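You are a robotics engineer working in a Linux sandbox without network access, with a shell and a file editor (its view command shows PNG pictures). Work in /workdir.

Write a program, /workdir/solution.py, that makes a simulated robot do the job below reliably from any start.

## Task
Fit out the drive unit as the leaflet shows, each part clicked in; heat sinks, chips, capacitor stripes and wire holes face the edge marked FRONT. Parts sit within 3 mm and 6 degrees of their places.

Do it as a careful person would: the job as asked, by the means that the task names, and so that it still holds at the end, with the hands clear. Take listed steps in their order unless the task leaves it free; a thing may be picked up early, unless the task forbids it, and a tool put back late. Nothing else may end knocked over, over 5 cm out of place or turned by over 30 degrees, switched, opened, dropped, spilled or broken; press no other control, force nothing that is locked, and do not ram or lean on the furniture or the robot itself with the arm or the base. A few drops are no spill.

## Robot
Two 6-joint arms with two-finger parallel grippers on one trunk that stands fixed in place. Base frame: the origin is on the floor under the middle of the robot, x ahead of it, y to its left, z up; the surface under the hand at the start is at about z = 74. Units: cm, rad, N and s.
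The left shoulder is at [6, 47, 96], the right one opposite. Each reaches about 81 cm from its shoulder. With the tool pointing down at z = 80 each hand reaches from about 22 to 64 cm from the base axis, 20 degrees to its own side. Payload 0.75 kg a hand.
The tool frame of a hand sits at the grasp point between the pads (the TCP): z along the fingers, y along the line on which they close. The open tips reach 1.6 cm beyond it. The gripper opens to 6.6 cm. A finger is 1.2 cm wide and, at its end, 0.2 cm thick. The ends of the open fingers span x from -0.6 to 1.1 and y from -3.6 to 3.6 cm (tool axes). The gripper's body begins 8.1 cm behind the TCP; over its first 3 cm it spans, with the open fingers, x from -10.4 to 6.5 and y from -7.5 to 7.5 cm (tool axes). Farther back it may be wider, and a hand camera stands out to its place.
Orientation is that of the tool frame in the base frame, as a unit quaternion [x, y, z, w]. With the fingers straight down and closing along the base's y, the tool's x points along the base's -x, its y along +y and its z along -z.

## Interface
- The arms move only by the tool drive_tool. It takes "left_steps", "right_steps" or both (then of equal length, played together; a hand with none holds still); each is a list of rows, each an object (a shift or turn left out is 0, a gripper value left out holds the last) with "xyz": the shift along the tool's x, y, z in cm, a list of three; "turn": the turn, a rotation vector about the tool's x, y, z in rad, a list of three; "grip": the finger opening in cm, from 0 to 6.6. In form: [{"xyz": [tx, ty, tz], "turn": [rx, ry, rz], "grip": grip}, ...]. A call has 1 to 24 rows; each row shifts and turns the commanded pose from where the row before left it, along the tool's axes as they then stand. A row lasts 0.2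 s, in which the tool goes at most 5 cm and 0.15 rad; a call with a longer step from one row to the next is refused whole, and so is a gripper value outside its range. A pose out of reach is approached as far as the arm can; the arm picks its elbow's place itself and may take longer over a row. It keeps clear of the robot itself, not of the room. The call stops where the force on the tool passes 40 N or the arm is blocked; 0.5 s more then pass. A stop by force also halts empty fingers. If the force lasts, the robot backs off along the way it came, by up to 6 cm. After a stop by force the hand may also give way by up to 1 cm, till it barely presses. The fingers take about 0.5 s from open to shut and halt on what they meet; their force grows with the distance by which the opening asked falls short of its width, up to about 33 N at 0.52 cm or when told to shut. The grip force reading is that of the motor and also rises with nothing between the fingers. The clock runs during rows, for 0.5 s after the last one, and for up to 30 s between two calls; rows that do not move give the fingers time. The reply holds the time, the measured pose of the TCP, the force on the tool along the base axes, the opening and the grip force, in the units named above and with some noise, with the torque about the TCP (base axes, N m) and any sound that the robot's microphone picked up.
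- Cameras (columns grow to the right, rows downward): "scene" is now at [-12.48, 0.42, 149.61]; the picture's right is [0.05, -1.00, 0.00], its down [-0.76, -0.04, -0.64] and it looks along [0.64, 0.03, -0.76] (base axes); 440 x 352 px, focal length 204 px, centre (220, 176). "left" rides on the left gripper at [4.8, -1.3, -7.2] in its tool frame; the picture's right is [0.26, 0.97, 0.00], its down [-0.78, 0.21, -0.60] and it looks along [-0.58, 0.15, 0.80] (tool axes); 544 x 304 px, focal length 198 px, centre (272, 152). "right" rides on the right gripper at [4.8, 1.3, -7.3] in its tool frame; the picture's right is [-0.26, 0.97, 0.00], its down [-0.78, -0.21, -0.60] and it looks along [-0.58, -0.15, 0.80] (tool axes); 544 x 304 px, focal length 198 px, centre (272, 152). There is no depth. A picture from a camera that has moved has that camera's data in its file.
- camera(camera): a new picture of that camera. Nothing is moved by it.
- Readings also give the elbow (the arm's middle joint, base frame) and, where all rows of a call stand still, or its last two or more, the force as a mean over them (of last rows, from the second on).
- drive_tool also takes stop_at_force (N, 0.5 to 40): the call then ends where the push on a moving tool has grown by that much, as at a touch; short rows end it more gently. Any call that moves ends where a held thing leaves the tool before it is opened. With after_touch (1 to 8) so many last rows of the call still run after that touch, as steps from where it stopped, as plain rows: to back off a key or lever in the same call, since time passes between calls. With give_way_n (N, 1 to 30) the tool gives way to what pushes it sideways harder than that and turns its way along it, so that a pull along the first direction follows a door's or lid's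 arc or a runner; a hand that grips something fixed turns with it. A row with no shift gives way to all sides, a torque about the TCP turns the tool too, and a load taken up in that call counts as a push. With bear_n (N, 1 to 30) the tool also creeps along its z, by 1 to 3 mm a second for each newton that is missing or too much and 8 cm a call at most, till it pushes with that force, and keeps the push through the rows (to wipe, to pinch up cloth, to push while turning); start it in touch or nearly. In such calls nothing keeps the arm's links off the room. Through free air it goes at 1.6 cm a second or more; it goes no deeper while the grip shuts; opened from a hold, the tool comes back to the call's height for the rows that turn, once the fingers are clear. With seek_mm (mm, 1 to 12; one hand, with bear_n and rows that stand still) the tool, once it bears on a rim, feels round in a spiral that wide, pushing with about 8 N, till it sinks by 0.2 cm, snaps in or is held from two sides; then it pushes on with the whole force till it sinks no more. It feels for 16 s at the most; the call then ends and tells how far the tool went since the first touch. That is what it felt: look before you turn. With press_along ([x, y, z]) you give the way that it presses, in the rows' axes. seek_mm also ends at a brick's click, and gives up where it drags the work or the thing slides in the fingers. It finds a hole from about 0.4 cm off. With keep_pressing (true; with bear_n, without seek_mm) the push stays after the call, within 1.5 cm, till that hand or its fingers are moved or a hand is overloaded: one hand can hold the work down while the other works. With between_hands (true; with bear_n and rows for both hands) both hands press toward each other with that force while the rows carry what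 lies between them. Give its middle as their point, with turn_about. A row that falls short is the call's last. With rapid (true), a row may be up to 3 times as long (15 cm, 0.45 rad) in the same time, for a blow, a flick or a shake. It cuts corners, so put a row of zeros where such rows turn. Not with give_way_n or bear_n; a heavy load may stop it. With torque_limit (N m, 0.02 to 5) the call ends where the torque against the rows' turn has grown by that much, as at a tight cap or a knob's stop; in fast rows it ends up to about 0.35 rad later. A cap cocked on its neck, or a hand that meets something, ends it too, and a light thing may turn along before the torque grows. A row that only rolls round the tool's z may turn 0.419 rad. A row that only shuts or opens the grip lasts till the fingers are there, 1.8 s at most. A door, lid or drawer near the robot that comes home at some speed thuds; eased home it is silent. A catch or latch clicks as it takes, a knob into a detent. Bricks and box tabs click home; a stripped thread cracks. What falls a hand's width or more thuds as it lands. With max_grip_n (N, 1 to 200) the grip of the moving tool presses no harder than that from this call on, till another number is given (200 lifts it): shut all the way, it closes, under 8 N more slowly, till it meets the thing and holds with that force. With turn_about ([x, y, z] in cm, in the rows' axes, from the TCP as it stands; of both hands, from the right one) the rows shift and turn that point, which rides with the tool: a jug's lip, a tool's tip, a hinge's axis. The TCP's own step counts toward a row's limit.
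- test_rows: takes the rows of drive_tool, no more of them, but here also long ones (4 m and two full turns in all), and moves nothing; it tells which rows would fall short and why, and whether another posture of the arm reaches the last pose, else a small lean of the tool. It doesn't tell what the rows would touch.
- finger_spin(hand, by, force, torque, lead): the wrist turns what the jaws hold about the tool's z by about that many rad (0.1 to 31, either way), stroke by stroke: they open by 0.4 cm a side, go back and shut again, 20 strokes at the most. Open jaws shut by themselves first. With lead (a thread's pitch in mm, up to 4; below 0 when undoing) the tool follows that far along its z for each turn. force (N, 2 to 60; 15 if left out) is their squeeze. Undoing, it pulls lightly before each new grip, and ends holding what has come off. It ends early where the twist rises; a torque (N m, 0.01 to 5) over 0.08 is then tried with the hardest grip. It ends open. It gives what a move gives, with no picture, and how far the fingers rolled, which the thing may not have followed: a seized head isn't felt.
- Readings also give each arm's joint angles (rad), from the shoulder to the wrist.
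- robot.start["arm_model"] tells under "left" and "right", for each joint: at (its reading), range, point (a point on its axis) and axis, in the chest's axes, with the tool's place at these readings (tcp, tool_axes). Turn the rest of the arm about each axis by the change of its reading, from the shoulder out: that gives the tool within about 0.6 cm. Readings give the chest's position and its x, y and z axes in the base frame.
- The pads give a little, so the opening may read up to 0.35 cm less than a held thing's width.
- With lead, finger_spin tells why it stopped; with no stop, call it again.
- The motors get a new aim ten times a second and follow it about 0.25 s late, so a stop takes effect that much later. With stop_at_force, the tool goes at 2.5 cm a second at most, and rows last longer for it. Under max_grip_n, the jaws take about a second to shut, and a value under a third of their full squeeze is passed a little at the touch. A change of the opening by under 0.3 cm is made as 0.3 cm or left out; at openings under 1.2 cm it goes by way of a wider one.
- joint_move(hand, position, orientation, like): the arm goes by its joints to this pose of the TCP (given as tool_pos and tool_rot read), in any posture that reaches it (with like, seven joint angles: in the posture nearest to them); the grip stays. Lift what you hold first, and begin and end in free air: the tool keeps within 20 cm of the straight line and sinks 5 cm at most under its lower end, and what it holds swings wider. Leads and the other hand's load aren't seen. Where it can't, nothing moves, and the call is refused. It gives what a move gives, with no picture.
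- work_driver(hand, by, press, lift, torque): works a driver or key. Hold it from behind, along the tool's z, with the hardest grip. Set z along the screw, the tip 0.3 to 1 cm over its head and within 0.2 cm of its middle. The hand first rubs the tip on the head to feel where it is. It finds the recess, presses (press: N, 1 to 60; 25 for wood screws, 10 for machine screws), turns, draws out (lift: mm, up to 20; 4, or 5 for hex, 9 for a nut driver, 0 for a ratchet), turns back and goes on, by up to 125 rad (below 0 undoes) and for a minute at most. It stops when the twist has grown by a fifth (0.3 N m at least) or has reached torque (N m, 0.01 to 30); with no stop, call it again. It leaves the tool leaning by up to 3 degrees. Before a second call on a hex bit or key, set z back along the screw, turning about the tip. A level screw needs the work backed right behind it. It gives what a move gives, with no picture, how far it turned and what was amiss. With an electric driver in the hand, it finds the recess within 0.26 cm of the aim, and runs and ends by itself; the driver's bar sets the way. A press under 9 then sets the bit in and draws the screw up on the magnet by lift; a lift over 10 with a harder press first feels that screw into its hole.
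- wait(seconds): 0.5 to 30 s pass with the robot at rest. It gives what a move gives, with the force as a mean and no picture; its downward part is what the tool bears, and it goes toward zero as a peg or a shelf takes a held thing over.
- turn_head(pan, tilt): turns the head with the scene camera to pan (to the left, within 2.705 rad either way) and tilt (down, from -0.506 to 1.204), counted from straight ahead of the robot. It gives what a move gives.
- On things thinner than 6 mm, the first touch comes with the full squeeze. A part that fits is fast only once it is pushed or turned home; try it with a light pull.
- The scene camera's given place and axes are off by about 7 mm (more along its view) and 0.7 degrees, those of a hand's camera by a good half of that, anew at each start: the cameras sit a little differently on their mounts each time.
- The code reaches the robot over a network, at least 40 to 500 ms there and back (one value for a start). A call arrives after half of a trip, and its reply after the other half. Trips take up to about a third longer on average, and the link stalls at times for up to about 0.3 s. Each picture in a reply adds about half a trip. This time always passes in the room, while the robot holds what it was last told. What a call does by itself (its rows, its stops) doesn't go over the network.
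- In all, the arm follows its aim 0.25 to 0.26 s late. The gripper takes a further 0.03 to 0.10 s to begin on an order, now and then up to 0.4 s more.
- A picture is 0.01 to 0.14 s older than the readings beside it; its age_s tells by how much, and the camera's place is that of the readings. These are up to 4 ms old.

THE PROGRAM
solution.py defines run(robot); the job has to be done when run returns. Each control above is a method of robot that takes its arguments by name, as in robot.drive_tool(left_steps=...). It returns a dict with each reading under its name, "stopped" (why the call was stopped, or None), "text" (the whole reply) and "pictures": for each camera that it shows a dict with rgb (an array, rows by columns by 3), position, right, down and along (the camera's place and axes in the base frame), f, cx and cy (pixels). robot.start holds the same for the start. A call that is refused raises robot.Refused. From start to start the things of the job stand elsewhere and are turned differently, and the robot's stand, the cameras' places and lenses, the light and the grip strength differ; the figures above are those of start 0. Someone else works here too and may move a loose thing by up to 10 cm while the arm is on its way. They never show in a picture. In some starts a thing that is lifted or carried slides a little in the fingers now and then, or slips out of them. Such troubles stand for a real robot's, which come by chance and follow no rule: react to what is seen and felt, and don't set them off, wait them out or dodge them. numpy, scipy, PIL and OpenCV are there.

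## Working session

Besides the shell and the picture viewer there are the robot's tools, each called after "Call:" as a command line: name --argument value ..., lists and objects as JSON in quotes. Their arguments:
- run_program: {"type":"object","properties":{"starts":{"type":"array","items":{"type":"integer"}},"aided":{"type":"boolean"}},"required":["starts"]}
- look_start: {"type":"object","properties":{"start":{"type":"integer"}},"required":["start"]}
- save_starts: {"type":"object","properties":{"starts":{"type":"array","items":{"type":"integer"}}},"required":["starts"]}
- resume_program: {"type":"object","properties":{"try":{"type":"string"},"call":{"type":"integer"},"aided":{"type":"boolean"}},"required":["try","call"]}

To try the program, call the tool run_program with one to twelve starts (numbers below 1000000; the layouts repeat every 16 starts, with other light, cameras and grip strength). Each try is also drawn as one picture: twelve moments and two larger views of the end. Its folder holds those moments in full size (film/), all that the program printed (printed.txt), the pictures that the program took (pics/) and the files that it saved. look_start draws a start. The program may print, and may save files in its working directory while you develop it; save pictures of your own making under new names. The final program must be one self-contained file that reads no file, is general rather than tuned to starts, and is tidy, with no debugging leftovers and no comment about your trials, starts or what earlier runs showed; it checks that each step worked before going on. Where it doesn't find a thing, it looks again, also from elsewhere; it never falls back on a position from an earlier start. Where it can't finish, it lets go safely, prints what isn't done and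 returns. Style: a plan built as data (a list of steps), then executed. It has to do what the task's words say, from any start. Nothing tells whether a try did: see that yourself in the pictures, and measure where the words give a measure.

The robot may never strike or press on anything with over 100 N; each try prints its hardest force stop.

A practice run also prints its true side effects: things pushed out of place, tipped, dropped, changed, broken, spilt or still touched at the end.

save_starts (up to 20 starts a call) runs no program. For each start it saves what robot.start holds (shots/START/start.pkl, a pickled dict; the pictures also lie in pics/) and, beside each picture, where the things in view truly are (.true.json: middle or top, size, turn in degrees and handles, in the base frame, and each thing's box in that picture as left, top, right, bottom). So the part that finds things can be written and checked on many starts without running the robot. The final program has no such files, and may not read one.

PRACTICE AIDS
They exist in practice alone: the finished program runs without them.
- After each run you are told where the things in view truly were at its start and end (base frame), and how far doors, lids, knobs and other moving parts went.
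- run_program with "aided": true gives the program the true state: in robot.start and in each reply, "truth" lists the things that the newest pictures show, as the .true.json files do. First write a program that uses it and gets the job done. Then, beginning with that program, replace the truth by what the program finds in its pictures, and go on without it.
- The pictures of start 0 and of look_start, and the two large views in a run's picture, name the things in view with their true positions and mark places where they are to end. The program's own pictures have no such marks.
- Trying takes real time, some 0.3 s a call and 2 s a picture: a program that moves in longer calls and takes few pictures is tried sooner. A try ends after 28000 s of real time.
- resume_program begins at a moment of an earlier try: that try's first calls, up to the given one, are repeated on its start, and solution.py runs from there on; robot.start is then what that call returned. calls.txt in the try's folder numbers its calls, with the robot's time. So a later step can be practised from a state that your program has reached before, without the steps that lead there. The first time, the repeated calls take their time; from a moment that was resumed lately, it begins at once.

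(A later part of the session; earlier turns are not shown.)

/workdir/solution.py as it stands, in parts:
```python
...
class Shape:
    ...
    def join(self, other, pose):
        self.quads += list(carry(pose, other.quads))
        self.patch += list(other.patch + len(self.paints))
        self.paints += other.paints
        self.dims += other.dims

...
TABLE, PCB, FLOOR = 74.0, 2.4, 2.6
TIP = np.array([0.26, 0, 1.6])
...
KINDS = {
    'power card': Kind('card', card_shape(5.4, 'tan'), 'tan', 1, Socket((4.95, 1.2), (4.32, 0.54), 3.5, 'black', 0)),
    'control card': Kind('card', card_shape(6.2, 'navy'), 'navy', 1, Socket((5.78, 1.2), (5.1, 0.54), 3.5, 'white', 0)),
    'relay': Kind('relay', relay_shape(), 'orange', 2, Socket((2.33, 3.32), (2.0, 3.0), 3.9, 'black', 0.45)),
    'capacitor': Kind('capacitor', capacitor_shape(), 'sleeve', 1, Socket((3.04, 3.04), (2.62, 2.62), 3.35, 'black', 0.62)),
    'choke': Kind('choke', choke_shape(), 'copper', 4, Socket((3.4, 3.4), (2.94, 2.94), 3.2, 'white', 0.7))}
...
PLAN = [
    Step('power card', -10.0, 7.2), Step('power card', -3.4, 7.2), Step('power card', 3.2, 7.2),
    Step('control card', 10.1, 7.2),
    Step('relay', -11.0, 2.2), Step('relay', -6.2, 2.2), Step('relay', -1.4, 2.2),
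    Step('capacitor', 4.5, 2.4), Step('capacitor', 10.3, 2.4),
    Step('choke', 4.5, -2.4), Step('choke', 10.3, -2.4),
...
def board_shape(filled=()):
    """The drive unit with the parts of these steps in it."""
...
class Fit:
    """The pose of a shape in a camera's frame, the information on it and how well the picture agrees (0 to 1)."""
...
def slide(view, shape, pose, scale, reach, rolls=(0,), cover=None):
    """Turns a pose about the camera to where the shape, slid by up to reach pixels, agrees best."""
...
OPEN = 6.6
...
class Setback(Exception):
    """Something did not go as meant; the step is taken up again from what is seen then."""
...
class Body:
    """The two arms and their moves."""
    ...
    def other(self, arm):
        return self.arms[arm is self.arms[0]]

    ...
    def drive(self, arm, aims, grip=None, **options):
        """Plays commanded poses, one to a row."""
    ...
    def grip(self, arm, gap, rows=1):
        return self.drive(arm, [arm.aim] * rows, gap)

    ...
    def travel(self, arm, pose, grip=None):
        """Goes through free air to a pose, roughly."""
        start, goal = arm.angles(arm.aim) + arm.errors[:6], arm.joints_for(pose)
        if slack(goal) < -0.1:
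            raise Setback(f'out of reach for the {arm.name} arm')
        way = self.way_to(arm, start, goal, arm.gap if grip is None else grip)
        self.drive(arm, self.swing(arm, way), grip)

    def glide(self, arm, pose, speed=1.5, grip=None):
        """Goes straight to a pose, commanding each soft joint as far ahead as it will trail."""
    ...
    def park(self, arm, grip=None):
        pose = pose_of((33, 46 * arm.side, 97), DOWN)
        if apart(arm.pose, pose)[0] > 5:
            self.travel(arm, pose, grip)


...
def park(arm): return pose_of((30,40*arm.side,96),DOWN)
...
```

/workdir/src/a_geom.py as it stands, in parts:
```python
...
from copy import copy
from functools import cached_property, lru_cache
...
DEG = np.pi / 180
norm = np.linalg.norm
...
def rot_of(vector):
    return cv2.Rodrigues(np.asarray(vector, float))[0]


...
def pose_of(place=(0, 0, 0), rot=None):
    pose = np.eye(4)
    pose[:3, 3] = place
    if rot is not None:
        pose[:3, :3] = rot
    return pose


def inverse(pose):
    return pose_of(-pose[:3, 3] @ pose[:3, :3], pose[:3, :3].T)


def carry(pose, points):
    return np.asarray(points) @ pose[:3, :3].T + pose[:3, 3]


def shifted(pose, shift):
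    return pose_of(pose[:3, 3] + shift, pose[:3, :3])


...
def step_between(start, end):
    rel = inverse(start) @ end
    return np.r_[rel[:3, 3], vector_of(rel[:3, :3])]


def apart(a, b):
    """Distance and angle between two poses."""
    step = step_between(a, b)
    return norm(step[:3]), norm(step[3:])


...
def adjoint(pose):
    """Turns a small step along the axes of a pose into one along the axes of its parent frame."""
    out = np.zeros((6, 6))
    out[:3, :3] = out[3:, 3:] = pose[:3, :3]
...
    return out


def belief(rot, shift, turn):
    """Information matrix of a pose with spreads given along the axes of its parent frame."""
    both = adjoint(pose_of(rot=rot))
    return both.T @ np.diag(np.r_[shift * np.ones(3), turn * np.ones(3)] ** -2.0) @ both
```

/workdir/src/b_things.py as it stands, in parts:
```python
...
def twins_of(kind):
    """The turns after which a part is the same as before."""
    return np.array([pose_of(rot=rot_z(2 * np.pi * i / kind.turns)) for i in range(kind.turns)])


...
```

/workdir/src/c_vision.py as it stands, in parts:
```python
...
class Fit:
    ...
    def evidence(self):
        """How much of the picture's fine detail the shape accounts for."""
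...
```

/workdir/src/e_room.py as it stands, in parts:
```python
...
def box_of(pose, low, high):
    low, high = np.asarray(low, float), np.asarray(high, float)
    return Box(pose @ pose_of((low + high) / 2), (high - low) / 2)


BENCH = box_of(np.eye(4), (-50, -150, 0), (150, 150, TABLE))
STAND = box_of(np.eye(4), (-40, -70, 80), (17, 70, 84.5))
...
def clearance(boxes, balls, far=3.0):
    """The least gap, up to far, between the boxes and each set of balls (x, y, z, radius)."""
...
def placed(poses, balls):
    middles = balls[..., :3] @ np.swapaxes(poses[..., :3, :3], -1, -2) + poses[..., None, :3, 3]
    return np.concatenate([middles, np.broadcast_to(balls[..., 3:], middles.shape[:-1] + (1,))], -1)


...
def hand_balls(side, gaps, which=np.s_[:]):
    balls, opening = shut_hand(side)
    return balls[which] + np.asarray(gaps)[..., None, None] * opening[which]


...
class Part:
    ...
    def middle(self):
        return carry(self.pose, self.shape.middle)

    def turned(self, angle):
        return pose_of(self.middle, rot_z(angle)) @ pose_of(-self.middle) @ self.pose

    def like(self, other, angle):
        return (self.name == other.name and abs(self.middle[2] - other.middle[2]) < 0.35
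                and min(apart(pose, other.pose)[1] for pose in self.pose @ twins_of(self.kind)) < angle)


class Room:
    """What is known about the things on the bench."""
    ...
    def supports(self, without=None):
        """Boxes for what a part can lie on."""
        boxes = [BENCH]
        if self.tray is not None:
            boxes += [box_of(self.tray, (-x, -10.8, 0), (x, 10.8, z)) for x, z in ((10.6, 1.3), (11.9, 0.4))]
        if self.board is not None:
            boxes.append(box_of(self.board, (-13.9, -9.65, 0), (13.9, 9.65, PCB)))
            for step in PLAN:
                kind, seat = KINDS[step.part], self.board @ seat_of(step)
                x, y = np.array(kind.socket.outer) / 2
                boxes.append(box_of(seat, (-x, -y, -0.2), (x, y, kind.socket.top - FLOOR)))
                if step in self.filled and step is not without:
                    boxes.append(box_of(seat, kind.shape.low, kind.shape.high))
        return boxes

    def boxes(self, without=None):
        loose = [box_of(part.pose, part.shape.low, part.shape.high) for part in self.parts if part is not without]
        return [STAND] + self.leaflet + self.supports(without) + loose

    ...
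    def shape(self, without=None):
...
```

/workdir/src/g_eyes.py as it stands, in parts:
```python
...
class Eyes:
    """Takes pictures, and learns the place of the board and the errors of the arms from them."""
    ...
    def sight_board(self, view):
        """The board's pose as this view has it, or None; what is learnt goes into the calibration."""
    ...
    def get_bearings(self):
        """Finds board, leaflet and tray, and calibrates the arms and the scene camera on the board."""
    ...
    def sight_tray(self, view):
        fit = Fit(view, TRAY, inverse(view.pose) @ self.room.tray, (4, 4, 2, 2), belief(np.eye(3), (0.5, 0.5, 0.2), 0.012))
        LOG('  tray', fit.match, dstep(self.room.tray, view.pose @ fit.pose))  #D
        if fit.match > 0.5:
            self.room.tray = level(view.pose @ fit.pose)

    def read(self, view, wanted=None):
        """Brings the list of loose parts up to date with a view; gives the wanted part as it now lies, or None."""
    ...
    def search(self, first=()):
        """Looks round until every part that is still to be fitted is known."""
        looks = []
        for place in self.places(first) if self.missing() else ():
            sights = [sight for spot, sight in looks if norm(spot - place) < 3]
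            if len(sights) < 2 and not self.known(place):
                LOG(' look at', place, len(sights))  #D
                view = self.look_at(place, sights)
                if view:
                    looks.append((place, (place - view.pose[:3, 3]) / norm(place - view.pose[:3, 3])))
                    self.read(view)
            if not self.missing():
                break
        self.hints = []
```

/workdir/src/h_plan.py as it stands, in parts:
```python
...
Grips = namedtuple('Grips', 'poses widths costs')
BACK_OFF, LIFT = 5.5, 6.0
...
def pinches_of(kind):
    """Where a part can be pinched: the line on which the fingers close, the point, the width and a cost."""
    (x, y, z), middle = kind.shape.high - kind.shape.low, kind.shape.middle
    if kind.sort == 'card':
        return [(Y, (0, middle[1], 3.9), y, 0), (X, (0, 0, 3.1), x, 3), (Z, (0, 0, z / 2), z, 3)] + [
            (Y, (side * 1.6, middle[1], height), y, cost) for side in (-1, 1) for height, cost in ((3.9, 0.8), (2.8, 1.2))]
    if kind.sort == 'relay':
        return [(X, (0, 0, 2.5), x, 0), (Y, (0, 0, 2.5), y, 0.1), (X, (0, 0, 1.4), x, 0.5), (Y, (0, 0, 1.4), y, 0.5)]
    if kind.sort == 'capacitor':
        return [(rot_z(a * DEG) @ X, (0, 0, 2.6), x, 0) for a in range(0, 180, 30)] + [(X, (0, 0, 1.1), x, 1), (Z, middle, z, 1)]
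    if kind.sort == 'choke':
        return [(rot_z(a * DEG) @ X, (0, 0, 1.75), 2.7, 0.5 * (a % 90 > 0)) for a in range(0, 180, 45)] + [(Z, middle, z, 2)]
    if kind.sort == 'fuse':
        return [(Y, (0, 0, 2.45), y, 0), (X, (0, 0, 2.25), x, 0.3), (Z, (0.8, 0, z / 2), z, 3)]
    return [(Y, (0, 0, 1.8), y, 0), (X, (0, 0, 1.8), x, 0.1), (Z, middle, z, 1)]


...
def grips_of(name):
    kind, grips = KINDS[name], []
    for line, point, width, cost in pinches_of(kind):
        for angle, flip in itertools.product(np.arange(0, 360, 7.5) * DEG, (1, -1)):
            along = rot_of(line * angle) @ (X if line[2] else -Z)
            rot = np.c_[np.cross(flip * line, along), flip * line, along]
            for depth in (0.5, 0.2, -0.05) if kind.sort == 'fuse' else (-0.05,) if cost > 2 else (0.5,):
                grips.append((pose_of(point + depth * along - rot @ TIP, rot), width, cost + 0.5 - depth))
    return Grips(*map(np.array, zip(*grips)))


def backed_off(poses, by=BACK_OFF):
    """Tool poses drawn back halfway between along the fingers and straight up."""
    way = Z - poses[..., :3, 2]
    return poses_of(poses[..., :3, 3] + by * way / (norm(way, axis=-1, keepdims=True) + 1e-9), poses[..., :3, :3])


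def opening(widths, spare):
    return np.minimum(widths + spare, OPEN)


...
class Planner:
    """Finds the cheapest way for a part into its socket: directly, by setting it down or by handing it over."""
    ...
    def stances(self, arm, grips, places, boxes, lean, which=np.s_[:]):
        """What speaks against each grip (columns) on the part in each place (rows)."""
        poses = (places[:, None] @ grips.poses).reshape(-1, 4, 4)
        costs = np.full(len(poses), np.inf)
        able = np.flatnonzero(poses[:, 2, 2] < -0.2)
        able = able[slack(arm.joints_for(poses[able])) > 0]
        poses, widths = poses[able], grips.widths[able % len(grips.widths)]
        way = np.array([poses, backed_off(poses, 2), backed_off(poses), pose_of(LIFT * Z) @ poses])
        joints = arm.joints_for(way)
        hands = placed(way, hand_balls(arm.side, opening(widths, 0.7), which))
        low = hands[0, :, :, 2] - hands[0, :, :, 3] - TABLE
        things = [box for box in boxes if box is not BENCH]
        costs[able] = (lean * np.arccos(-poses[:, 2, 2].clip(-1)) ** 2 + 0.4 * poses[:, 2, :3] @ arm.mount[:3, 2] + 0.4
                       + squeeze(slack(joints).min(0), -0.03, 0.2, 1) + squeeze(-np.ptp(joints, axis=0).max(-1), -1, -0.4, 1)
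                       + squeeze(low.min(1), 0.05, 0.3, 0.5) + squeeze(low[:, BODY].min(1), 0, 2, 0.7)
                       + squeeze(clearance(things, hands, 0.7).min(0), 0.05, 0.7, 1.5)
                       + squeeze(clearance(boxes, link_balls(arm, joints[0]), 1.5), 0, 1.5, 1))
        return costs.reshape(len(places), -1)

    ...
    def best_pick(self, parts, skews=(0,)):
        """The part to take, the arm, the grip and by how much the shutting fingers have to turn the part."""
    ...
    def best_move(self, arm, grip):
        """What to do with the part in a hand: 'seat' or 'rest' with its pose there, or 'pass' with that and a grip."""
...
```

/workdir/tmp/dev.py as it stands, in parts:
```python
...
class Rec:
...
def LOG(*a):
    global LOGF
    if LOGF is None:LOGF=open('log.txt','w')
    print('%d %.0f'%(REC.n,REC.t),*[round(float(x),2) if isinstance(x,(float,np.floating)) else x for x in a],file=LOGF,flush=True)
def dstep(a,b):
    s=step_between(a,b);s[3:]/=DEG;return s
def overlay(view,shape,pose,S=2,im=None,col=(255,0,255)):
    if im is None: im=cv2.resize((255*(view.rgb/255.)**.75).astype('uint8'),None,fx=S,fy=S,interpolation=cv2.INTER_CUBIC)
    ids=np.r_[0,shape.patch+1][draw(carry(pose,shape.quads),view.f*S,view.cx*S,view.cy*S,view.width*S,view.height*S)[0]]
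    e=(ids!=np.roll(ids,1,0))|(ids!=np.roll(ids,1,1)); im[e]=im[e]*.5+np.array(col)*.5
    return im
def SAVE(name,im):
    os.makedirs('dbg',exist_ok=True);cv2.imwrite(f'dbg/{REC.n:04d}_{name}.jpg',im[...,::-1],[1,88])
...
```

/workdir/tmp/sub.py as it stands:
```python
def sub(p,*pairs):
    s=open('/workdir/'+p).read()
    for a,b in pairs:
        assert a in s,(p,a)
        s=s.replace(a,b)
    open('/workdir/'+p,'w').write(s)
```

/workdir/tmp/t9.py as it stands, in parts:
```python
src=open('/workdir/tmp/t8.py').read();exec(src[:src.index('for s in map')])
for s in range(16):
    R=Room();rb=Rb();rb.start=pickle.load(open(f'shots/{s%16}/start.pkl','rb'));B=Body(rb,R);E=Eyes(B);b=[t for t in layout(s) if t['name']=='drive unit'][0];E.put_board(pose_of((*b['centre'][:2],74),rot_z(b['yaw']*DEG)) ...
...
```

```bash
cd /workdir && python3 - <<'E'
exec(open('tmp/sub.py').read())
sub('src/e_room.py',("boxes.append(box_of(seat, kind.shape.low, kind.shape.high))","boxes += boxes_of(kind, seat)"),
("[box_of(part.pose, part.shape.low, part.shape.high) for part in self.parts if part is not without]","[box for part in self.parts if part is not without for box in boxes_of(part.kind, part.pose)]"),
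("BENCH = box_of",'''def boxes_of(kind, pose):
    low, high = kind.shape.low, kind.shape.high
    if kind.sort == 'card':
        return [box_of(pose, (low[0], -high[1], 0), high), box_of(pose, low + (0.6, 0, 1.9), high - (0.6, 0, 0.2))]
    return [box_of(pose, low, high)]


BENCH = box_of'''))
sub('src/h_plan.py',("hands, 0.7).min(0), 0.05, 0.7, 1.5)","hands, 0.7).min(0), -0.35, 0.7, 5)"),("(X, (0, 0, 3.1), x, 3)","(X, (0, 0, 4.0), x, 2.5)"),
("if kind.sort == 'fuse' else (-0.05,) if cost > 2 else (0.5,)","if kind.sort == 'fuse' else (0.5, -0.05) if cost > 2 else (0.5,)"))
E
sed -i 's/range(16)/(2,6,9,13)/' tmp/t9.py; python3 tmp/t9.py
cat > src/i_work.py <<'E'
# ---------------------------------------------------------------- doing the work

TRIES = 9


def centred(kind, hold, grip):
    """A part's pose in the hand once the pads have squared it up and brought it to their middle."""
    line = hold[:3, :3] @ grip.poses[:3, 1]
    if kind.sort in ('capacitor', 'choke') and abs(grip.poses[2, 1]) < 0.5:
        line = Y - hold[1, 2] * hold[:3, 2]
    axis = carry(grip.poses, TIP - 0.5 * Z)
    point = carry(hold, axis)
    return pose_of(point * (1, 0, 1), rot_of(np.cross(line, Y))) @ pose_of(-point) @ hold


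class Fitter:
    """Carries out the steps of the plan."""

    def __init__(self, robot):
        self.robot, self.room = robot, Room()
        self.body = Body(robot, self.room)
        self.eyes = Eyes(self.body)
        self.lost = []

    def settle(self, arm, pose, point=TIP, within=(0.1, 0.1, 0.12), moves=5):
        """Nudges a point of the hand to where it would be at a pose."""
        for _ in range(moves):
            miss = carry(pose, point) - carry(arm.pose, point)
            LOG('  settle', miss, dstep(arm.pose, pose)[3:])  #D
            if norm(miss / within) < 1 and apart(arm.pose, pose)[1] < 1.2 * DEG:
                break
            self.body.glide(arm, pose, 1.0)
        return carry(pose, point) - carry(arm.pose, point)

    def go(self, arm, pose, grip=None):
        """Travels to a pose, with the other arm out of the way."""
        self.body.park(self.body.other(arm))
        self.body.travel(arm, pose, grip)

    def take(self, arm, part, pose, grip):
        """Shuts the fingers on a part that is at a pose; tells whether they have it."""
        self.body.grip(arm, 0)
        LOG('  shut', arm.gap, grip.widths, dstep(inverse(grip.poses), inverse(arm.pose) @ pose))  #D
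        if arm.gap < max(0.08, 0.6 * grip.widths - 0.6):
            return False
        arm.part, arm.hold, arm.width = part, centred(part.kind, inverse(arm.pose) @ pose, grip), arm.gap
        return True

    def let_go(self, arm, away, spare=0.8):
        """Opens the fingers a little and draws the hand back to a pose."""
        self.body.grip(arm, opening(arm.gap, spare + 0.1))
        arm.part = None
        self.body.glide(arm, away)

    def check_hold(self, arm, spread=1.0):
        """Looks at the part in a hand, follows it if it has slid and raises if it is gone."""
        view, part = self.eyes.view(arm), arm.part
        pose = inverse(arm.mount) @ arm.hold
        about = adjoint(pose_of(0.5 * Z - TIP) @ arm.hold)
        firm, loose = (about.T @ np.diag(np.array(spreads) ** -2.0) @ about for spreads in (
            spread * np.array([0.1, 0.04, 0.1, 0.008, 0.008, 0.008]), (0.5, 0.2, 0.5, 0.05, 0.2, 0.05)))
        fit = Fit(view, part.shape, pose, (2, 2, 1, 1), firm)
        slid = Fit(view, part.shape, pose, (4, 4, 4, 2, 2, 2, 1, 1), loose)
        LOG('  hold', arm.gap, 'firm', fit.match, round(fit.evidence()), dstep(pose, fit.pose), 'loose', slid.match, round(slid.evidence()), dstep(pose, slid.pose))  #D
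        if slid.evidence() > 1.25 * max(fit.evidence(), 0) + 50:
            LOG('  SLID')  #D
            fit = slid
        view.im = overlay(view, part.shape, fit.pose); SAVE('hold', view.im)  #D
        if arm.gap < 0.08:
            self.lost.append(carry(arm.pose, TIP) * (1, 1, 0) + (TABLE + 1.5) * Z)
            arm.part = None
            raise Setback(f'the {part.name} left the fingers')
        if fit.match > 0.3:
            arm.hold = arm.mount @ fit.pose
        return view

    def pick(self, part, arm, grip, skew):
        body, planned = self.body, part
        self.go(arm, backed_off(part.turned(skew) @ grip.poses), opening(grip.widths, 3.5))
        part = self.eyes.read(self.eyes.view(arm), planned)
        if not part or not part.like(planned, 0.15) or norm(part.middle - planned.middle) > 1.2:
            self.lost.append(planned.middle)
            raise Setback(f'the {planned.name} does not lie as it did')
        pose = min(part.turned(skew) @ twins_of(part.kind), key=lambda twin: apart(twin, planned.turned(skew))[1])
        goal = pose @ grip.poses
        spares = np.array([1.6, 1.3, 1.0, 0.7]) + 3 * abs(skew)
        boxes = [box for box in self.room.boxes(part) if box is not BENCH]
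        room = clearance(boxes, placed(backed_off(goal, 0.3), hand_balls(arm.side, opening(grip.widths, spares))))
        gap = opening(grip.widths, spares[np.argmax(np.minimum(room, 0.5) + spares / 5 * (room > 0.2))])
        body.glide(arm, backed_off(goal, 2.6), grip=gap)
        self.settle(arm, backed_off(goal, 2.3), within=(0.15, 0.15, 0.6), moves=2)
        self.settle(arm, goal)
        if not self.take(arm, part, pose, grip):
            body.grip(arm, gap)
            raise Setback(f'the fingers missed the {part.name}')
        self.room.parts.remove(part)
        body.glide(arm, shifted(arm.pose, LIFT * Z))
        self.check_hold(arm, 1 + 20 * abs(skew))

    def set_down(self, arm, pose):
        self.go(arm, shifted(pose @ inverse(arm.hold), LIFT * Z))
        self.check_hold(arm, 0.3)
        part, goal = arm.part, pose @ inverse(arm.hold)
        self.body.glide(arm, shifted(goal, 0.6 * Z))
        self.settle(arm, shifted(goal, -0.1 * Z), arm.hold[:3, 3], (1, 1, 0.2), 2)
        self.let_go(arm, backed_off(goal), 1.4)
        self.eyes.read(self.eyes.view(arm))
        self.lost.append(carry(pose, part.shape.middle))

    def hand_over(self, giver, pose, grip):
        body, taker = self.body, self.body.other(giver)
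        self.go(giver, pose @ inverse(giver.hold))
        self.check_hold(giver, 0.3)
        part, pose = giver.part, giver.pose @ giver.hold
        body.travel(taker, pose @ grip.poses @ pose_of(-BACK_OFF * Z), opening(grip.widths, 3.0))
        for spread, back in ((0.5, 2.0), (0.15, 0)):
            view = self.eyes.view(taker)
            expected = inverse(view.pose) @ pose
            start = slide(view, part.shape, expected, 2, 30 * spread)[1]
            fit = Fit(view, part.shape, start, (2, 2, 1, 1, 1), belief(np.eye(3), spread, 0.04 * spread), expected)
            LOG('  offered', fit.match, dstep(expected, fit.pose)); SAVE('offer', overlay(view, part.shape, fit.pose))  #D
            if fit.match < 0.35:
                body.glide(taker, pose @ grip.poses @ pose_of(-BACK_OFF * Z))
                raise Setback(f'the {taker.name} hand does not make out the {part.name}')
            pose = view.pose @ fit.pose
            body.glide(taker, pose @ grip.poses @ pose_of(-back * Z), grip=opening(grip.widths, 1.3))
            self.settle(taker, pose @ grip.poses @ pose_of(-back * Z), within=np.full(3, 0.12 + 0.1 * back), moves=4)
        if not self.take(taker, part, pose, grip):
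            self.let_go(taker, taker.pose @ pose_of(-BACK_OFF * Z), grip.widths + 1.2)
            raise Setback(f'the {taker.name} hand missed the {part.name}')
        self.let_go(giver, giver.pose @ pose_of(-BACK_OFF * Z), 1.2)
        body.park(giver)
        self.check_hold(taker)

    def insert(self, arm, step, seat):
        body, kind = self.body, KINDS[step.part]
        rim = kind.socket.top - FLOOR
        self.go(arm, shifted(self.room.board @ seat @ inverse(arm.hold), LIFT * Z))
        board = None
        for height, within in ((1.5, 0.5), (0.45, 0.08)):
            view = self.check_hold(arm, 0.3)
            seen = self.eyes.sight_board(view)
            SAVE('hold', overlay(view, board_shape(self.room.filled), view.fit.pose, im=view.im, col=(255, 255, 0)))  #D
            board = self.room.board if seen is None else seen
            self.settle(arm, shifted(board @ seat @ inverse(arm.hold), (rim + height) * Z), arm.hold[:3, 3], (within, within, 0.3))
        LOG('  over', dstep(board @ seat, arm.pose @ arm.hold))  #D
        reply = body.drive(arm, [arm.aim] * 2, bear_n=25, seek_mm=3, press_along=(-arm.pose[2, :3]).tolist())
        off = step_between(board @ seat, arm.pose @ arm.hold)
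        LOG('  pressed', dstep(board @ seat, arm.pose @ arm.hold), reply[arm.name + '_contact_force'], arm.gap)  #D
        if 'snap' not in reply['text']:
            body.glide(arm, shifted(arm.pose, LIFT * Z))
            LOG('  lag', arm.aim[:3, 3] - arm.reading[:3, 3])  #D
            raise Setback(f'the {step.part} did not click in')
        self.room.filled += (step,)
        self.let_go(arm, backed_off(arm.pose))

    def advance(self, step, whim):
        """Does the next thing that brings a step nearer to its end."""
        arm = next((arm for arm in self.body.arms if arm.part), None)
        if not arm:
            lost, self.lost = self.lost, []
            self.eyes.search(lost)
            parts = [part for part in self.room.parts if part.name == step.part]
            if not parts:
                raise Setback(f'no {step.part} is in sight')
            return self.pick(*Planner(self.body, step, whim).best_pick(parts))
        move = Planner(self.body, step, whim).best_move(arm, Grips(inverse(arm.hold), arm.gap + 0.1, 0))
        if not move:
            raise Setback('STUCK')
        if move[0] == 'seat':
            return self.insert(arm, step, *move[1:])
        return (self.set_down if move[0] == 'rest' else self.hand_over)(arm, *move[1:])

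    def fit(self, step):
        setbacks = 0
        for _ in range(4 * TRIES):
            try:
                self.advance(step, 0.5 * setbacks)
            except Setback as setback:
                print(f'{step.part}: {setback}')
                LOG('SETBACK', setback)  #D
                setbacks += 1
                self.rise()
            if step in self.room.filled or setbacks == TRIES:
                break

    def rise(self):
        for arm in self.body.arms:
            height = carry(arm.pose, TIP)[2]
            if height < TABLE + 7:
                with suppress(Setback):
                    self.body.glide(arm, backed_off(arm.pose, TABLE + 9 - height))


def run(robot):
    robot = record(robot)  #D
    fitter = Fitter(robot)
    fitter.eyes.get_bearings()
    for step in PLAN:
        LOG('STEP', step, 'cpu', time.process_time())  #D
        fitter.fit(step)
    for arm in fitter.body.arms:
        fitter.body.park(arm, OPEN)
    left = [step.part for step in PLAN if step not in fitter.room.filled]
    print('Not fitted: ' + ', '.join(left) if left else 'All parts are clicked in.')
    LOG('END', left, 'cpu', time.process_time())  #D
E
sed -i 's/^from copy import copy/from contextlib import suppress\nfrom copy import copy/' src/a_geom.py
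cat >> tmp/dev.py <<'E'
def record(robot):
    global REC,TRIES
    TRIES=4
    REC=Rec(robot);return REC
E
python3 - <<'E'
exec(open('/workdir/tmp/sub.py').read())
sub('src/g_eyes.py',("                    self.read(view)\n","                    if self.room.tray is not None and norm(place - self.room.tray[:3, 3]) < 14:\n                        self.sight_tray(view)\n                    self.read(view)\n"))
sub('src/e_room.py',("abs(self.middle[2] - other.middle[2]) < 0.35","abs(self.middle[2] - other.middle[2]) < height"),("other, angle):","other, angle, height=0.35):"))
sub('src/i_work.py',("planned, 0.15)","planned, 0.15, 1)"))
E
sh tmp/mk.sh; wc solution.py; df -h /workdir | tail -1
```

```text
2 [68.42 -1.15] L30 R45 R23 R15 L15 L30 R22 R8 R0 R0 R0 L0 L15 R8 L0 R0 R0 R0
6 [73.98 -4.71] R38 R15 R0 R0 R45(6) R30 R15 R8 R0 R8 R0 L45 R38 R23 L30 L15 L8 L0
9 [67.57 -2.51] L38 L45(5) R45(6) R45 L15 L22 L38 R30 R15 R22 R8 L0 L15 L22 L0 L8 R15 R0
13 [68.96  2.35] L30 L45 R45 R30 L8 L22 L38 R15 R8 R8 R0 L0 L8 L22 L0 L0 R0 R0
 1916 11507 95493 solution.py
/dev/vda        252G  2.4G   79G   3% /
```

```bash
cd /workdir && wc -l src/*.py tmp/dev.py && cat tmp/mk.sh && ls runs
```

```text
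  104 src/a_geom.py
   74 src/b_shapes.py
  168 src/b_things.py
  239 src/c_vision.py
  118 src/d_arm.py
  159 src/e_room.py
  220 src/e_scan.py
  144 src/f_body.py
  229 src/g_eyes.py
  217 src/h_plan.py
  206 src/i_work.py
   38 tmp/dev.py
 1916 total
cd /workdir; cat src/[a-y]_*.py tmp/dev.py "$@" > solution.py; python3 -m py_compile solution.py
002_start0
003_start0
004_start7
005_start1
005_start12
005_start15
005_start5
006_start13
006_start7
007_start23
007_start7
008_start7
009_start15
009_start7
010_start100
010_start101
010_start102
010_start105
010_start107
010_start108
010_start109
010_start110
010_start111
010_start96
010_start98
010_start99
```

```bash
cd /workdir && cat src/a_geom.py src/b_shapes.py src/b_things.py
```

```text
"""Fits out the drive unit: finds each part, brings it to its socket and clicks it in."""
import itertools
from collections import Counter, namedtuple
from contextlib import suppress
from copy import copy
from functools import cached_property, lru_cache

import cv2
import numpy as np
from scipy import sparse
from scipy.spatial.distance import cdist
from scipy.spatial.transform import Rotation

cv2.setNumThreads(1)

# ---------------------------------------------------------------- geometry (cm, rad; poses are 4 x 4)

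X, Y, Z = np.eye(3)
DEG = np.pi / 180
norm = np.linalg.norm


def rot_x(a):
    c, s = np.cos(a), np.sin(a)
    return np.array([[1, 0, 0], [0, c, -s], [0, s, c]])


def rot_y(a):
    c, s = np.cos(a), np.sin(a)
    return np.array([[c, 0, s], [0, 1, 0], [-s, 0, c]])


def rot_z(a):
    c, s = np.cos(a), np.sin(a)
    return np.array([[c, -s, 0], [s, c, 0], [0, 0, 1]])


def rot_of(vector):
    return cv2.Rodrigues(np.asarray(vector, float))[0]


def vector_of(rot):
    return Rotation.from_matrix(rot).as_rotvec()


def pose_of(place=(0, 0, 0), rot=None):
    pose = np.eye(4)
    pose[:3, 3] = place
    if rot is not None:
        pose[:3, :3] = rot
    return pose


def inverse(pose):
    return pose_of(-pose[:3, 3] @ pose[:3, :3], pose[:3, :3].T)


def carry(pose, points):
    return np.asarray(points) @ pose[:3, :3].T + pose[:3, 3]


def shifted(pose, shift):
    return pose_of(pose[:3, 3] + shift, pose[:3, :3])


def level(pose):
    """The nearest pose that stands flat on the table."""
    return pose_of((*pose[:2, 3], TABLE), rot_z(np.arctan2(pose[1, 0], pose[0, 0])))


def stepped(pose, step):
    """The pose after a shift and a turn along its own axes."""
    return pose @ pose_of(step[:3], rot_of(step[3:]))


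def step_between(start, end):
    rel = inverse(start) @ end
    return np.r_[rel[:3, 3], vector_of(rel[:3, :3])]


def apart(a, b):
    """Distance and angle between two poses."""
    step = step_between(a, b)
    return norm(step[:3]), norm(step[3:])


def cross_matrix(v):
    return np.array([[0, -v[2], v[1]], [v[2], 0, -v[0]], [-v[1], v[0], 0]])


def adjoint(pose):
    """Turns a small step along the axes of a pose into one along the axes of its parent frame."""
    out = np.zeros((6, 6))
    out[:3, :3] = out[3:, 3:] = pose[:3, :3]
    out[:3, 3:] = cross_matrix(pose[:3, 3]) @ pose[:3, :3]
    return out


def belief(rot, shift, turn):
    """Information matrix of a pose with spreads given along the axes of its parent frame."""
    both = adjoint(pose_of(rot=rot))
    return both.T @ np.diag(np.r_[shift * np.ones(3), turn * np.ones(3)] ** -2.0) @ both


# ---------------------------------------------------------------- what the things look like

PAINT = dict(
    mat=(94, 118, 127), pcb=(60, 104, 62), black=(58, 59, 56), white=(200, 198, 182), gold=(190, 160, 75),
    steel=(170, 172, 153), leaf=(58, 112, 62), green=(78, 140, 80), orange=(200, 116, 52), red=(162, 51, 42),
    yellow=(192, 165, 42), blue=(48, 82, 138), navy=(56, 78, 116), tan=(132, 120, 82), copper=(150, 115, 48),
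    hole=(20, 19, 16), sleeve=(54, 70, 76), fin=(80, 81, 76))


class Shape:
    """A surface made of painted quadrilaterals; those of one patch share a shade."""

    def __init__(self):
        self.quads, self.patch, self.paints, self.dims = [], [], [], []

    def add(self, quads, paint, dim=1.0):
        self.quads += list(quads)
        self.patch += [len(self.paints)] * len(quads)
        self.paints.append(paint)
        self.dims.append(dim)

    def band(self, lower, upper, paint, share=1, dim=1.0):
        """The skin between two loops that run anticlockwise."""
        quads = np.stack([lower, np.roll(lower, -1, 0), np.roll(upper, -1, 0), upper], 1)
        for i in range(0, len(quads), share):
            self.add(quads[i:i + share], paint, dim)

    def cap(self, loop, paint, dim=1.0):
        last = len(loop) - 1
        self.add([loop[[i, i + 1, last - i - 1, last - i]] for i in range(len(loop) // 2 - 1)], paint, dim)

    def box(self, x, y, size, bottom, top, paint, lid=None):
        lower, upper = oblong(x, y, size, bottom), oblong(x, y, size, top)
        self.band(lower, upper, paint)
        self.cap(upper, lid or paint)
        self.cap(lower[::-1], paint)

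    def well(self, outer, inner, top, paint, share=1):
        """A wall on the loop outer, round a floor whose edge is the loop inner."""
        rims = [loop * (1, 1, 0) + top * Z for loop in (outer, inner)]
        self.band(outer, rims[0], paint, share)
        self.band(rims[0], rims[1], paint, len(outer))
        self.band(rims[1], inner, paint, share, 0.85)
        self.cap(inner, paint, 0.85)

    def join(self, other, pose):
        self.quads += list(carry(pose, other.quads))
        self.patch += list(other.patch + len(self.paints))
        self.paints += other.paints
        self.dims += other.dims

    def done(self):
        self.quads, self.patch = np.array(self.quads, float), np.array(self.patch)
        q = self.quads
        normals = np.zeros((len(self.paints), 3))
        np.add.at(normals, self.patch, np.cross(q[:, 2] - q[:, 0], q[:, 3] - q[:, 1]))
        self.normals = normals / (norm(normals, axis=1, keepdims=True) + 1e-9)
        self.colours = np.array([PAINT[p] for p in self.paints]) * np.array(self.dims)[:, None]
        self.low, self.high = q.min((0, 1)), q.max((0, 1))
        self.middle = (self.low + self.high) / 2
        self.corners = np.array(list(itertools.product(*zip(self.low, self.high))))
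        return self


def oblong(x, y, size, z):
    return np.array([[-.5, -.5, 0], [.5, -.5, 0], [.5, .5, 0], [-.5, .5, 0]]) * (*size, 0) + (x, y, z)


def circle(x, y, radius, z, n=20):
    a = np.arange(n) * 2 * np.pi / n
    radius = radius * np.sqrt(2 * np.pi / n / np.sin(2 * np.pi / n))
    return np.c_[x + radius * np.cos(a), y + radius * np.sin(a), np.full(n, z)]


def front_face(x, y, width, bottom, top):
    return np.array([[-.5, 0, bottom], [.5, 0, bottom], [.5, 0, top], [-.5, 0, top]]) * (width, 0, 1) + (x, y, 0)


def card_shape(length, paint):
    shape = Shape()
    shape.box(0, 0, (length, 0.24), 1.0, 5.2, paint)
    shape.box(0, 0, (length - 1.4, 0.24), 0, 1.0, paint)
    if paint == 'tan':
        shape.box(0, -0.245, (4.2, 0.25), 1.9, 5.0, 'fin', 'white')
        for x in np.linspace(-2.03, 2.03, 9):
            shape.box(x, -0.745, (0.16, 0.75), 1.9, 5.0, 'fin', 'white')
    else:
        shape.box(-1.25, -0.26, (2.05, 0.28), 2.25, 4.3, 'black')
        shape.box(1.5, -0.26, (1.9, 0.28), 3.3, 4.3, 'black')
    return shape.done()


def relay_shape():
    shape = Shape()
    shape.box(0, 0, (1.8, 2.8), 0.6, 3.6, 'orange')
    for x, y in itertools.product((-0.46, 0.46), (-0.92, 0.92)):
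        shape.box(x, y, (0.5, 0.1), 0, 0.6, 'steel')
    return shape.done()


def capacitor_shape():
    shape = Shape()
    loops = [np.roll(circle(0, 0, radius, z, 16), 5, 0) for radius, z in ((1.23, 0), (1.23, 3.86), (1.12, 3.98), (0.98, 3.98))]
    for lower, upper, paint, share in zip(loops, loops[1:], ('sleeve', 'black', 'black'), (2, 4, 16)):
        shape.band(lower, upper, paint, share)
    shape.paints[0] = 'steel'
    shape.cap(loops[-1], 'steel')
    shape.cap(loops[0][::-1], 'black')
    shape.box(0, -0.84, (0.95, 0.7), 3.9, 4.0, 'steel', 'white')
    return shape.done()


def choke_shape():
    shape = Shape()
    shape.box(0, 0, (2.8, 2.8), 0, 0.85, 'black')
    loops = [circle(0, 0, radius, z) for radius, z in ((1.25, 0.85), (1.25, 2.1), (0.95, 2.4), (0.47, 2.4), (0.47, 0.85))]
    for lower, upper, paint, share in zip(loops, loops[1:], ('copper', 'copper', 'copper', 'hole'), (2, 4, 4, 20)):
        shape.band(lower, upper, paint, share)
    return shape.done()


def fuse_shape(paint):
    shape = Shape()
    shape.box(0, 0, (2.9, 0.86), 1.2, 3.3, paint)
    for x in (-0.83, 0.83):
        shape.box(x, 0, (0.85, 0.2), 0, 1.2, 'steel')
    return shape.done()


def block_shape(ways):
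    shape = Shape()
    shape.box(0, 0, (0.76 * ways + 0.2, 1.8), 0, 2.58, 'green')
    for x in (np.arange(ways) - (ways - 1) / 2) * 0.76:
        shape.cap(circle(x, 0.26, 0.23, 2.6, 8), 'steel')
        shape.add([front_face(x, -0.91, 0.46, 1.3, 2.05)], 'hole')
    return shape.done()


def tray_shape():
    shape = Shape()
    shape.box(0, 0, (21.2, 21.6), 0, 1.3, 'black')
    for side in (-1, 1):
        shape.box(11.25 * side, 0, (1.3, 21.6), 0, 0.4, 'black')
        for y in (-10.2, 10.2):
            shape.cap(circle(11.2 * side, y, 0.35, 0.55, 8), 'steel')
    return shape.done()


def leaflet_shape():
    shape = Shape()
    shape.add([[(0, 21, 0), (0, -21, 0), (13.2, -21, 26.5), (13.2, 21, 26.5)]], 'white')
    return shape.done()


def finger_loops(gap, side):
    """Sections through a finger in the tool's frame, from its tip back."""
    z = np.array([1.6, -1.0, -2.4, -3.2, -4.0, -4.6, -5.2, -5.7, -6.2, -6.8, -9.0])
    near = [0.735, 1.305, 1.604, 1.778, 1.918, 2.617, 2.746, 2.507, 1.951, 2.091, 1.082]
    far = -0.215 - 0.333 * (1.6 - z)
    inner, outer = -0.014 + 0.089 * (1.6 - z), np.minimum(0.134 + 0.403 * (1.6 - z), 2.465)
    return [oblong((a + b) / 2, side * (gap + c + d) / 2, (a - b, d - c), h)
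            for a, b, c, d, h in zip(near, far, inner, outer, z)]


def finger_quads(gap):
    shape = Shape()
    for side in (1, -1):
        loops = finger_loops(gap, side)
        for upper, lower in zip(loops, loops[1:]):
            shape.band(lower, upper, 'black')
        shape.cap(loops[0], 'black')
    return np.array(shape.quads)


# ---------------------------------------------------------------- the job

TABLE, PCB, FLOOR = 74.0, 2.4, 2.6
TIP = np.array([0.26, 0, 1.6])
TRAY, LEAFLET = tray_shape(), leaflet_shape()
Socket = namedtuple('Socket', 'outer inner top paint contacts')
Kind = namedtuple('Kind', 'sort shape paint turns socket')
Step = namedtuple('Step', 'part x y')

KINDS = {
    'power card': Kind('card', card_shape(5.4, 'tan'), 'tan', 1, Socket((4.95, 1.2), (4.32, 0.54), 3.5, 'black', 0)),
    'control card': Kind('card', card_shape(6.2, 'navy'), 'navy', 1, Socket((5.78, 1.2), (5.1, 0.54), 3.5, 'white', 0)),
    'relay': Kind('relay', relay_shape(), 'orange', 2, Socket((2.33, 3.32), (2.0, 3.0), 3.9, 'black', 0.45)),
    'capacitor': Kind('capacitor', capacitor_shape(), 'sleeve', 1, Socket((3.04, 3.04), (2.62, 2.62), 3.35, 'black', 0.62)),
    'choke': Kind('choke', choke_shape(), 'copper', 4, Socket((3.4, 3.4), (2.94, 2.94), 3.2, 'white', 0.7))}
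for colour in ('blue', 'red', 'yellow'):
    KINDS[f'{colour} fuse'] = Kind('fuse', fuse_shape(colour), colour, 2, Socket((3.34, 1.14), (2.74, 0.52), 3.8, 'black', 0))
for count in (2, 3, 4, 5):
    KINDS[f'{count}-way terminal block'] = Kind('block', block_shape(count), 'green', 1, Socket(
        (0.76 * count + 0.74, 2.34), (0.76 * count + 0.4, 2.0), 3.4, 'leaf', 0.19 * count + 0.05))

# The leaflet's steps. Places are in the board's frame: x to the right seen from FRONT, y to the back.
PLAN = [
    Step('power card', -10.0, 7.2), Step('power card', -3.4, 7.2), Step('power card', 3.2, 7.2),
    Step('control card', 10.1, 7.2),
    Step('relay', -11.0, 2.2), Step('relay', -6.2, 2.2), Step('relay', -1.4, 2.2),
    Step('capacitor', 4.5, 2.4), Step('capacitor', 10.3, 2.4),
    Step('choke', 4.5, -2.4), Step('choke', 10.3, -2.4),
    Step('blue fuse', -11.0, -2.5), Step('red fuse', -6.2, -2.5), Step('yellow fuse', -1.4, -2.5),
    Step('3-way terminal block', -10.8, -7.2), Step('5-way terminal block', -4.0, -7.2),
    Step('2-way terminal block', 2.5, -7.2), Step('4-way terminal block', 9.0, -7.2)]


def twins_of(kind):
    """The turns after which a part is the same as before."""
    return np.array([pose_of(rot=rot_z(2 * np.pi * i / kind.turns)) for i in range(kind.turns)])


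def seat_of(step):
    return pose_of((step.x, step.y, FLOOR))


@lru_cache(None)
def board_shape(filled=()):
    """The drive unit with the parts of these steps in it."""
    shape = Shape()
    loops = [oblong(0, 0, size, z) for size, z in (
        ((27.7, 19.2), 1.0), ((27.7, 19.2), PCB - 0.2), ((27.56, 19.08), PCB - 0.2), ((27.56, 19.08), PCB))]
    for lower, upper, paint in zip(loops, loops[1:], ('fin', 'steel', 'leaf')):
        shape.band(lower, upper, paint)
    shape.cap(loops[-1], 'pcb')
    for x, y in itertools.product((-13.2, 0, 13.2), (-9.0, 9.0)):
        shape.band(circle(x, y, 0.29, PCB + 0.03, 8), circle(x, y, 0.1, PCB + 0.03, 8), 'steel', 8)
    for step in PLAN:
        kind, (_, x, y) = KINDS[step.part], step
        outer, inner, top, paint, contacts = kind.socket
        if kind.sort == 'capacitor':
            shape.well(circle(x, y, outer[0] / 2, PCB), circle(x, y, inner[0] / 2, FLOOR - 0.04), top, paint, 4)
            shape.box(x, y - 1.69, (0.96, 0.79), PCB, 3.44, 'white')
        else:
            shape.well(oblong(x, y, outer, PCB), oblong(x, y, inner, FLOOR - 0.04), top, paint)
        if contacts:
            shape.add([oblong(x + side * contacts, y, (0.33, 0.83), FLOOR - 0.02) for side in (-1, 1)], 'gold')
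        if step in filled:
            shape.join(kind.shape, seat_of(step))
    return shape.done()
```

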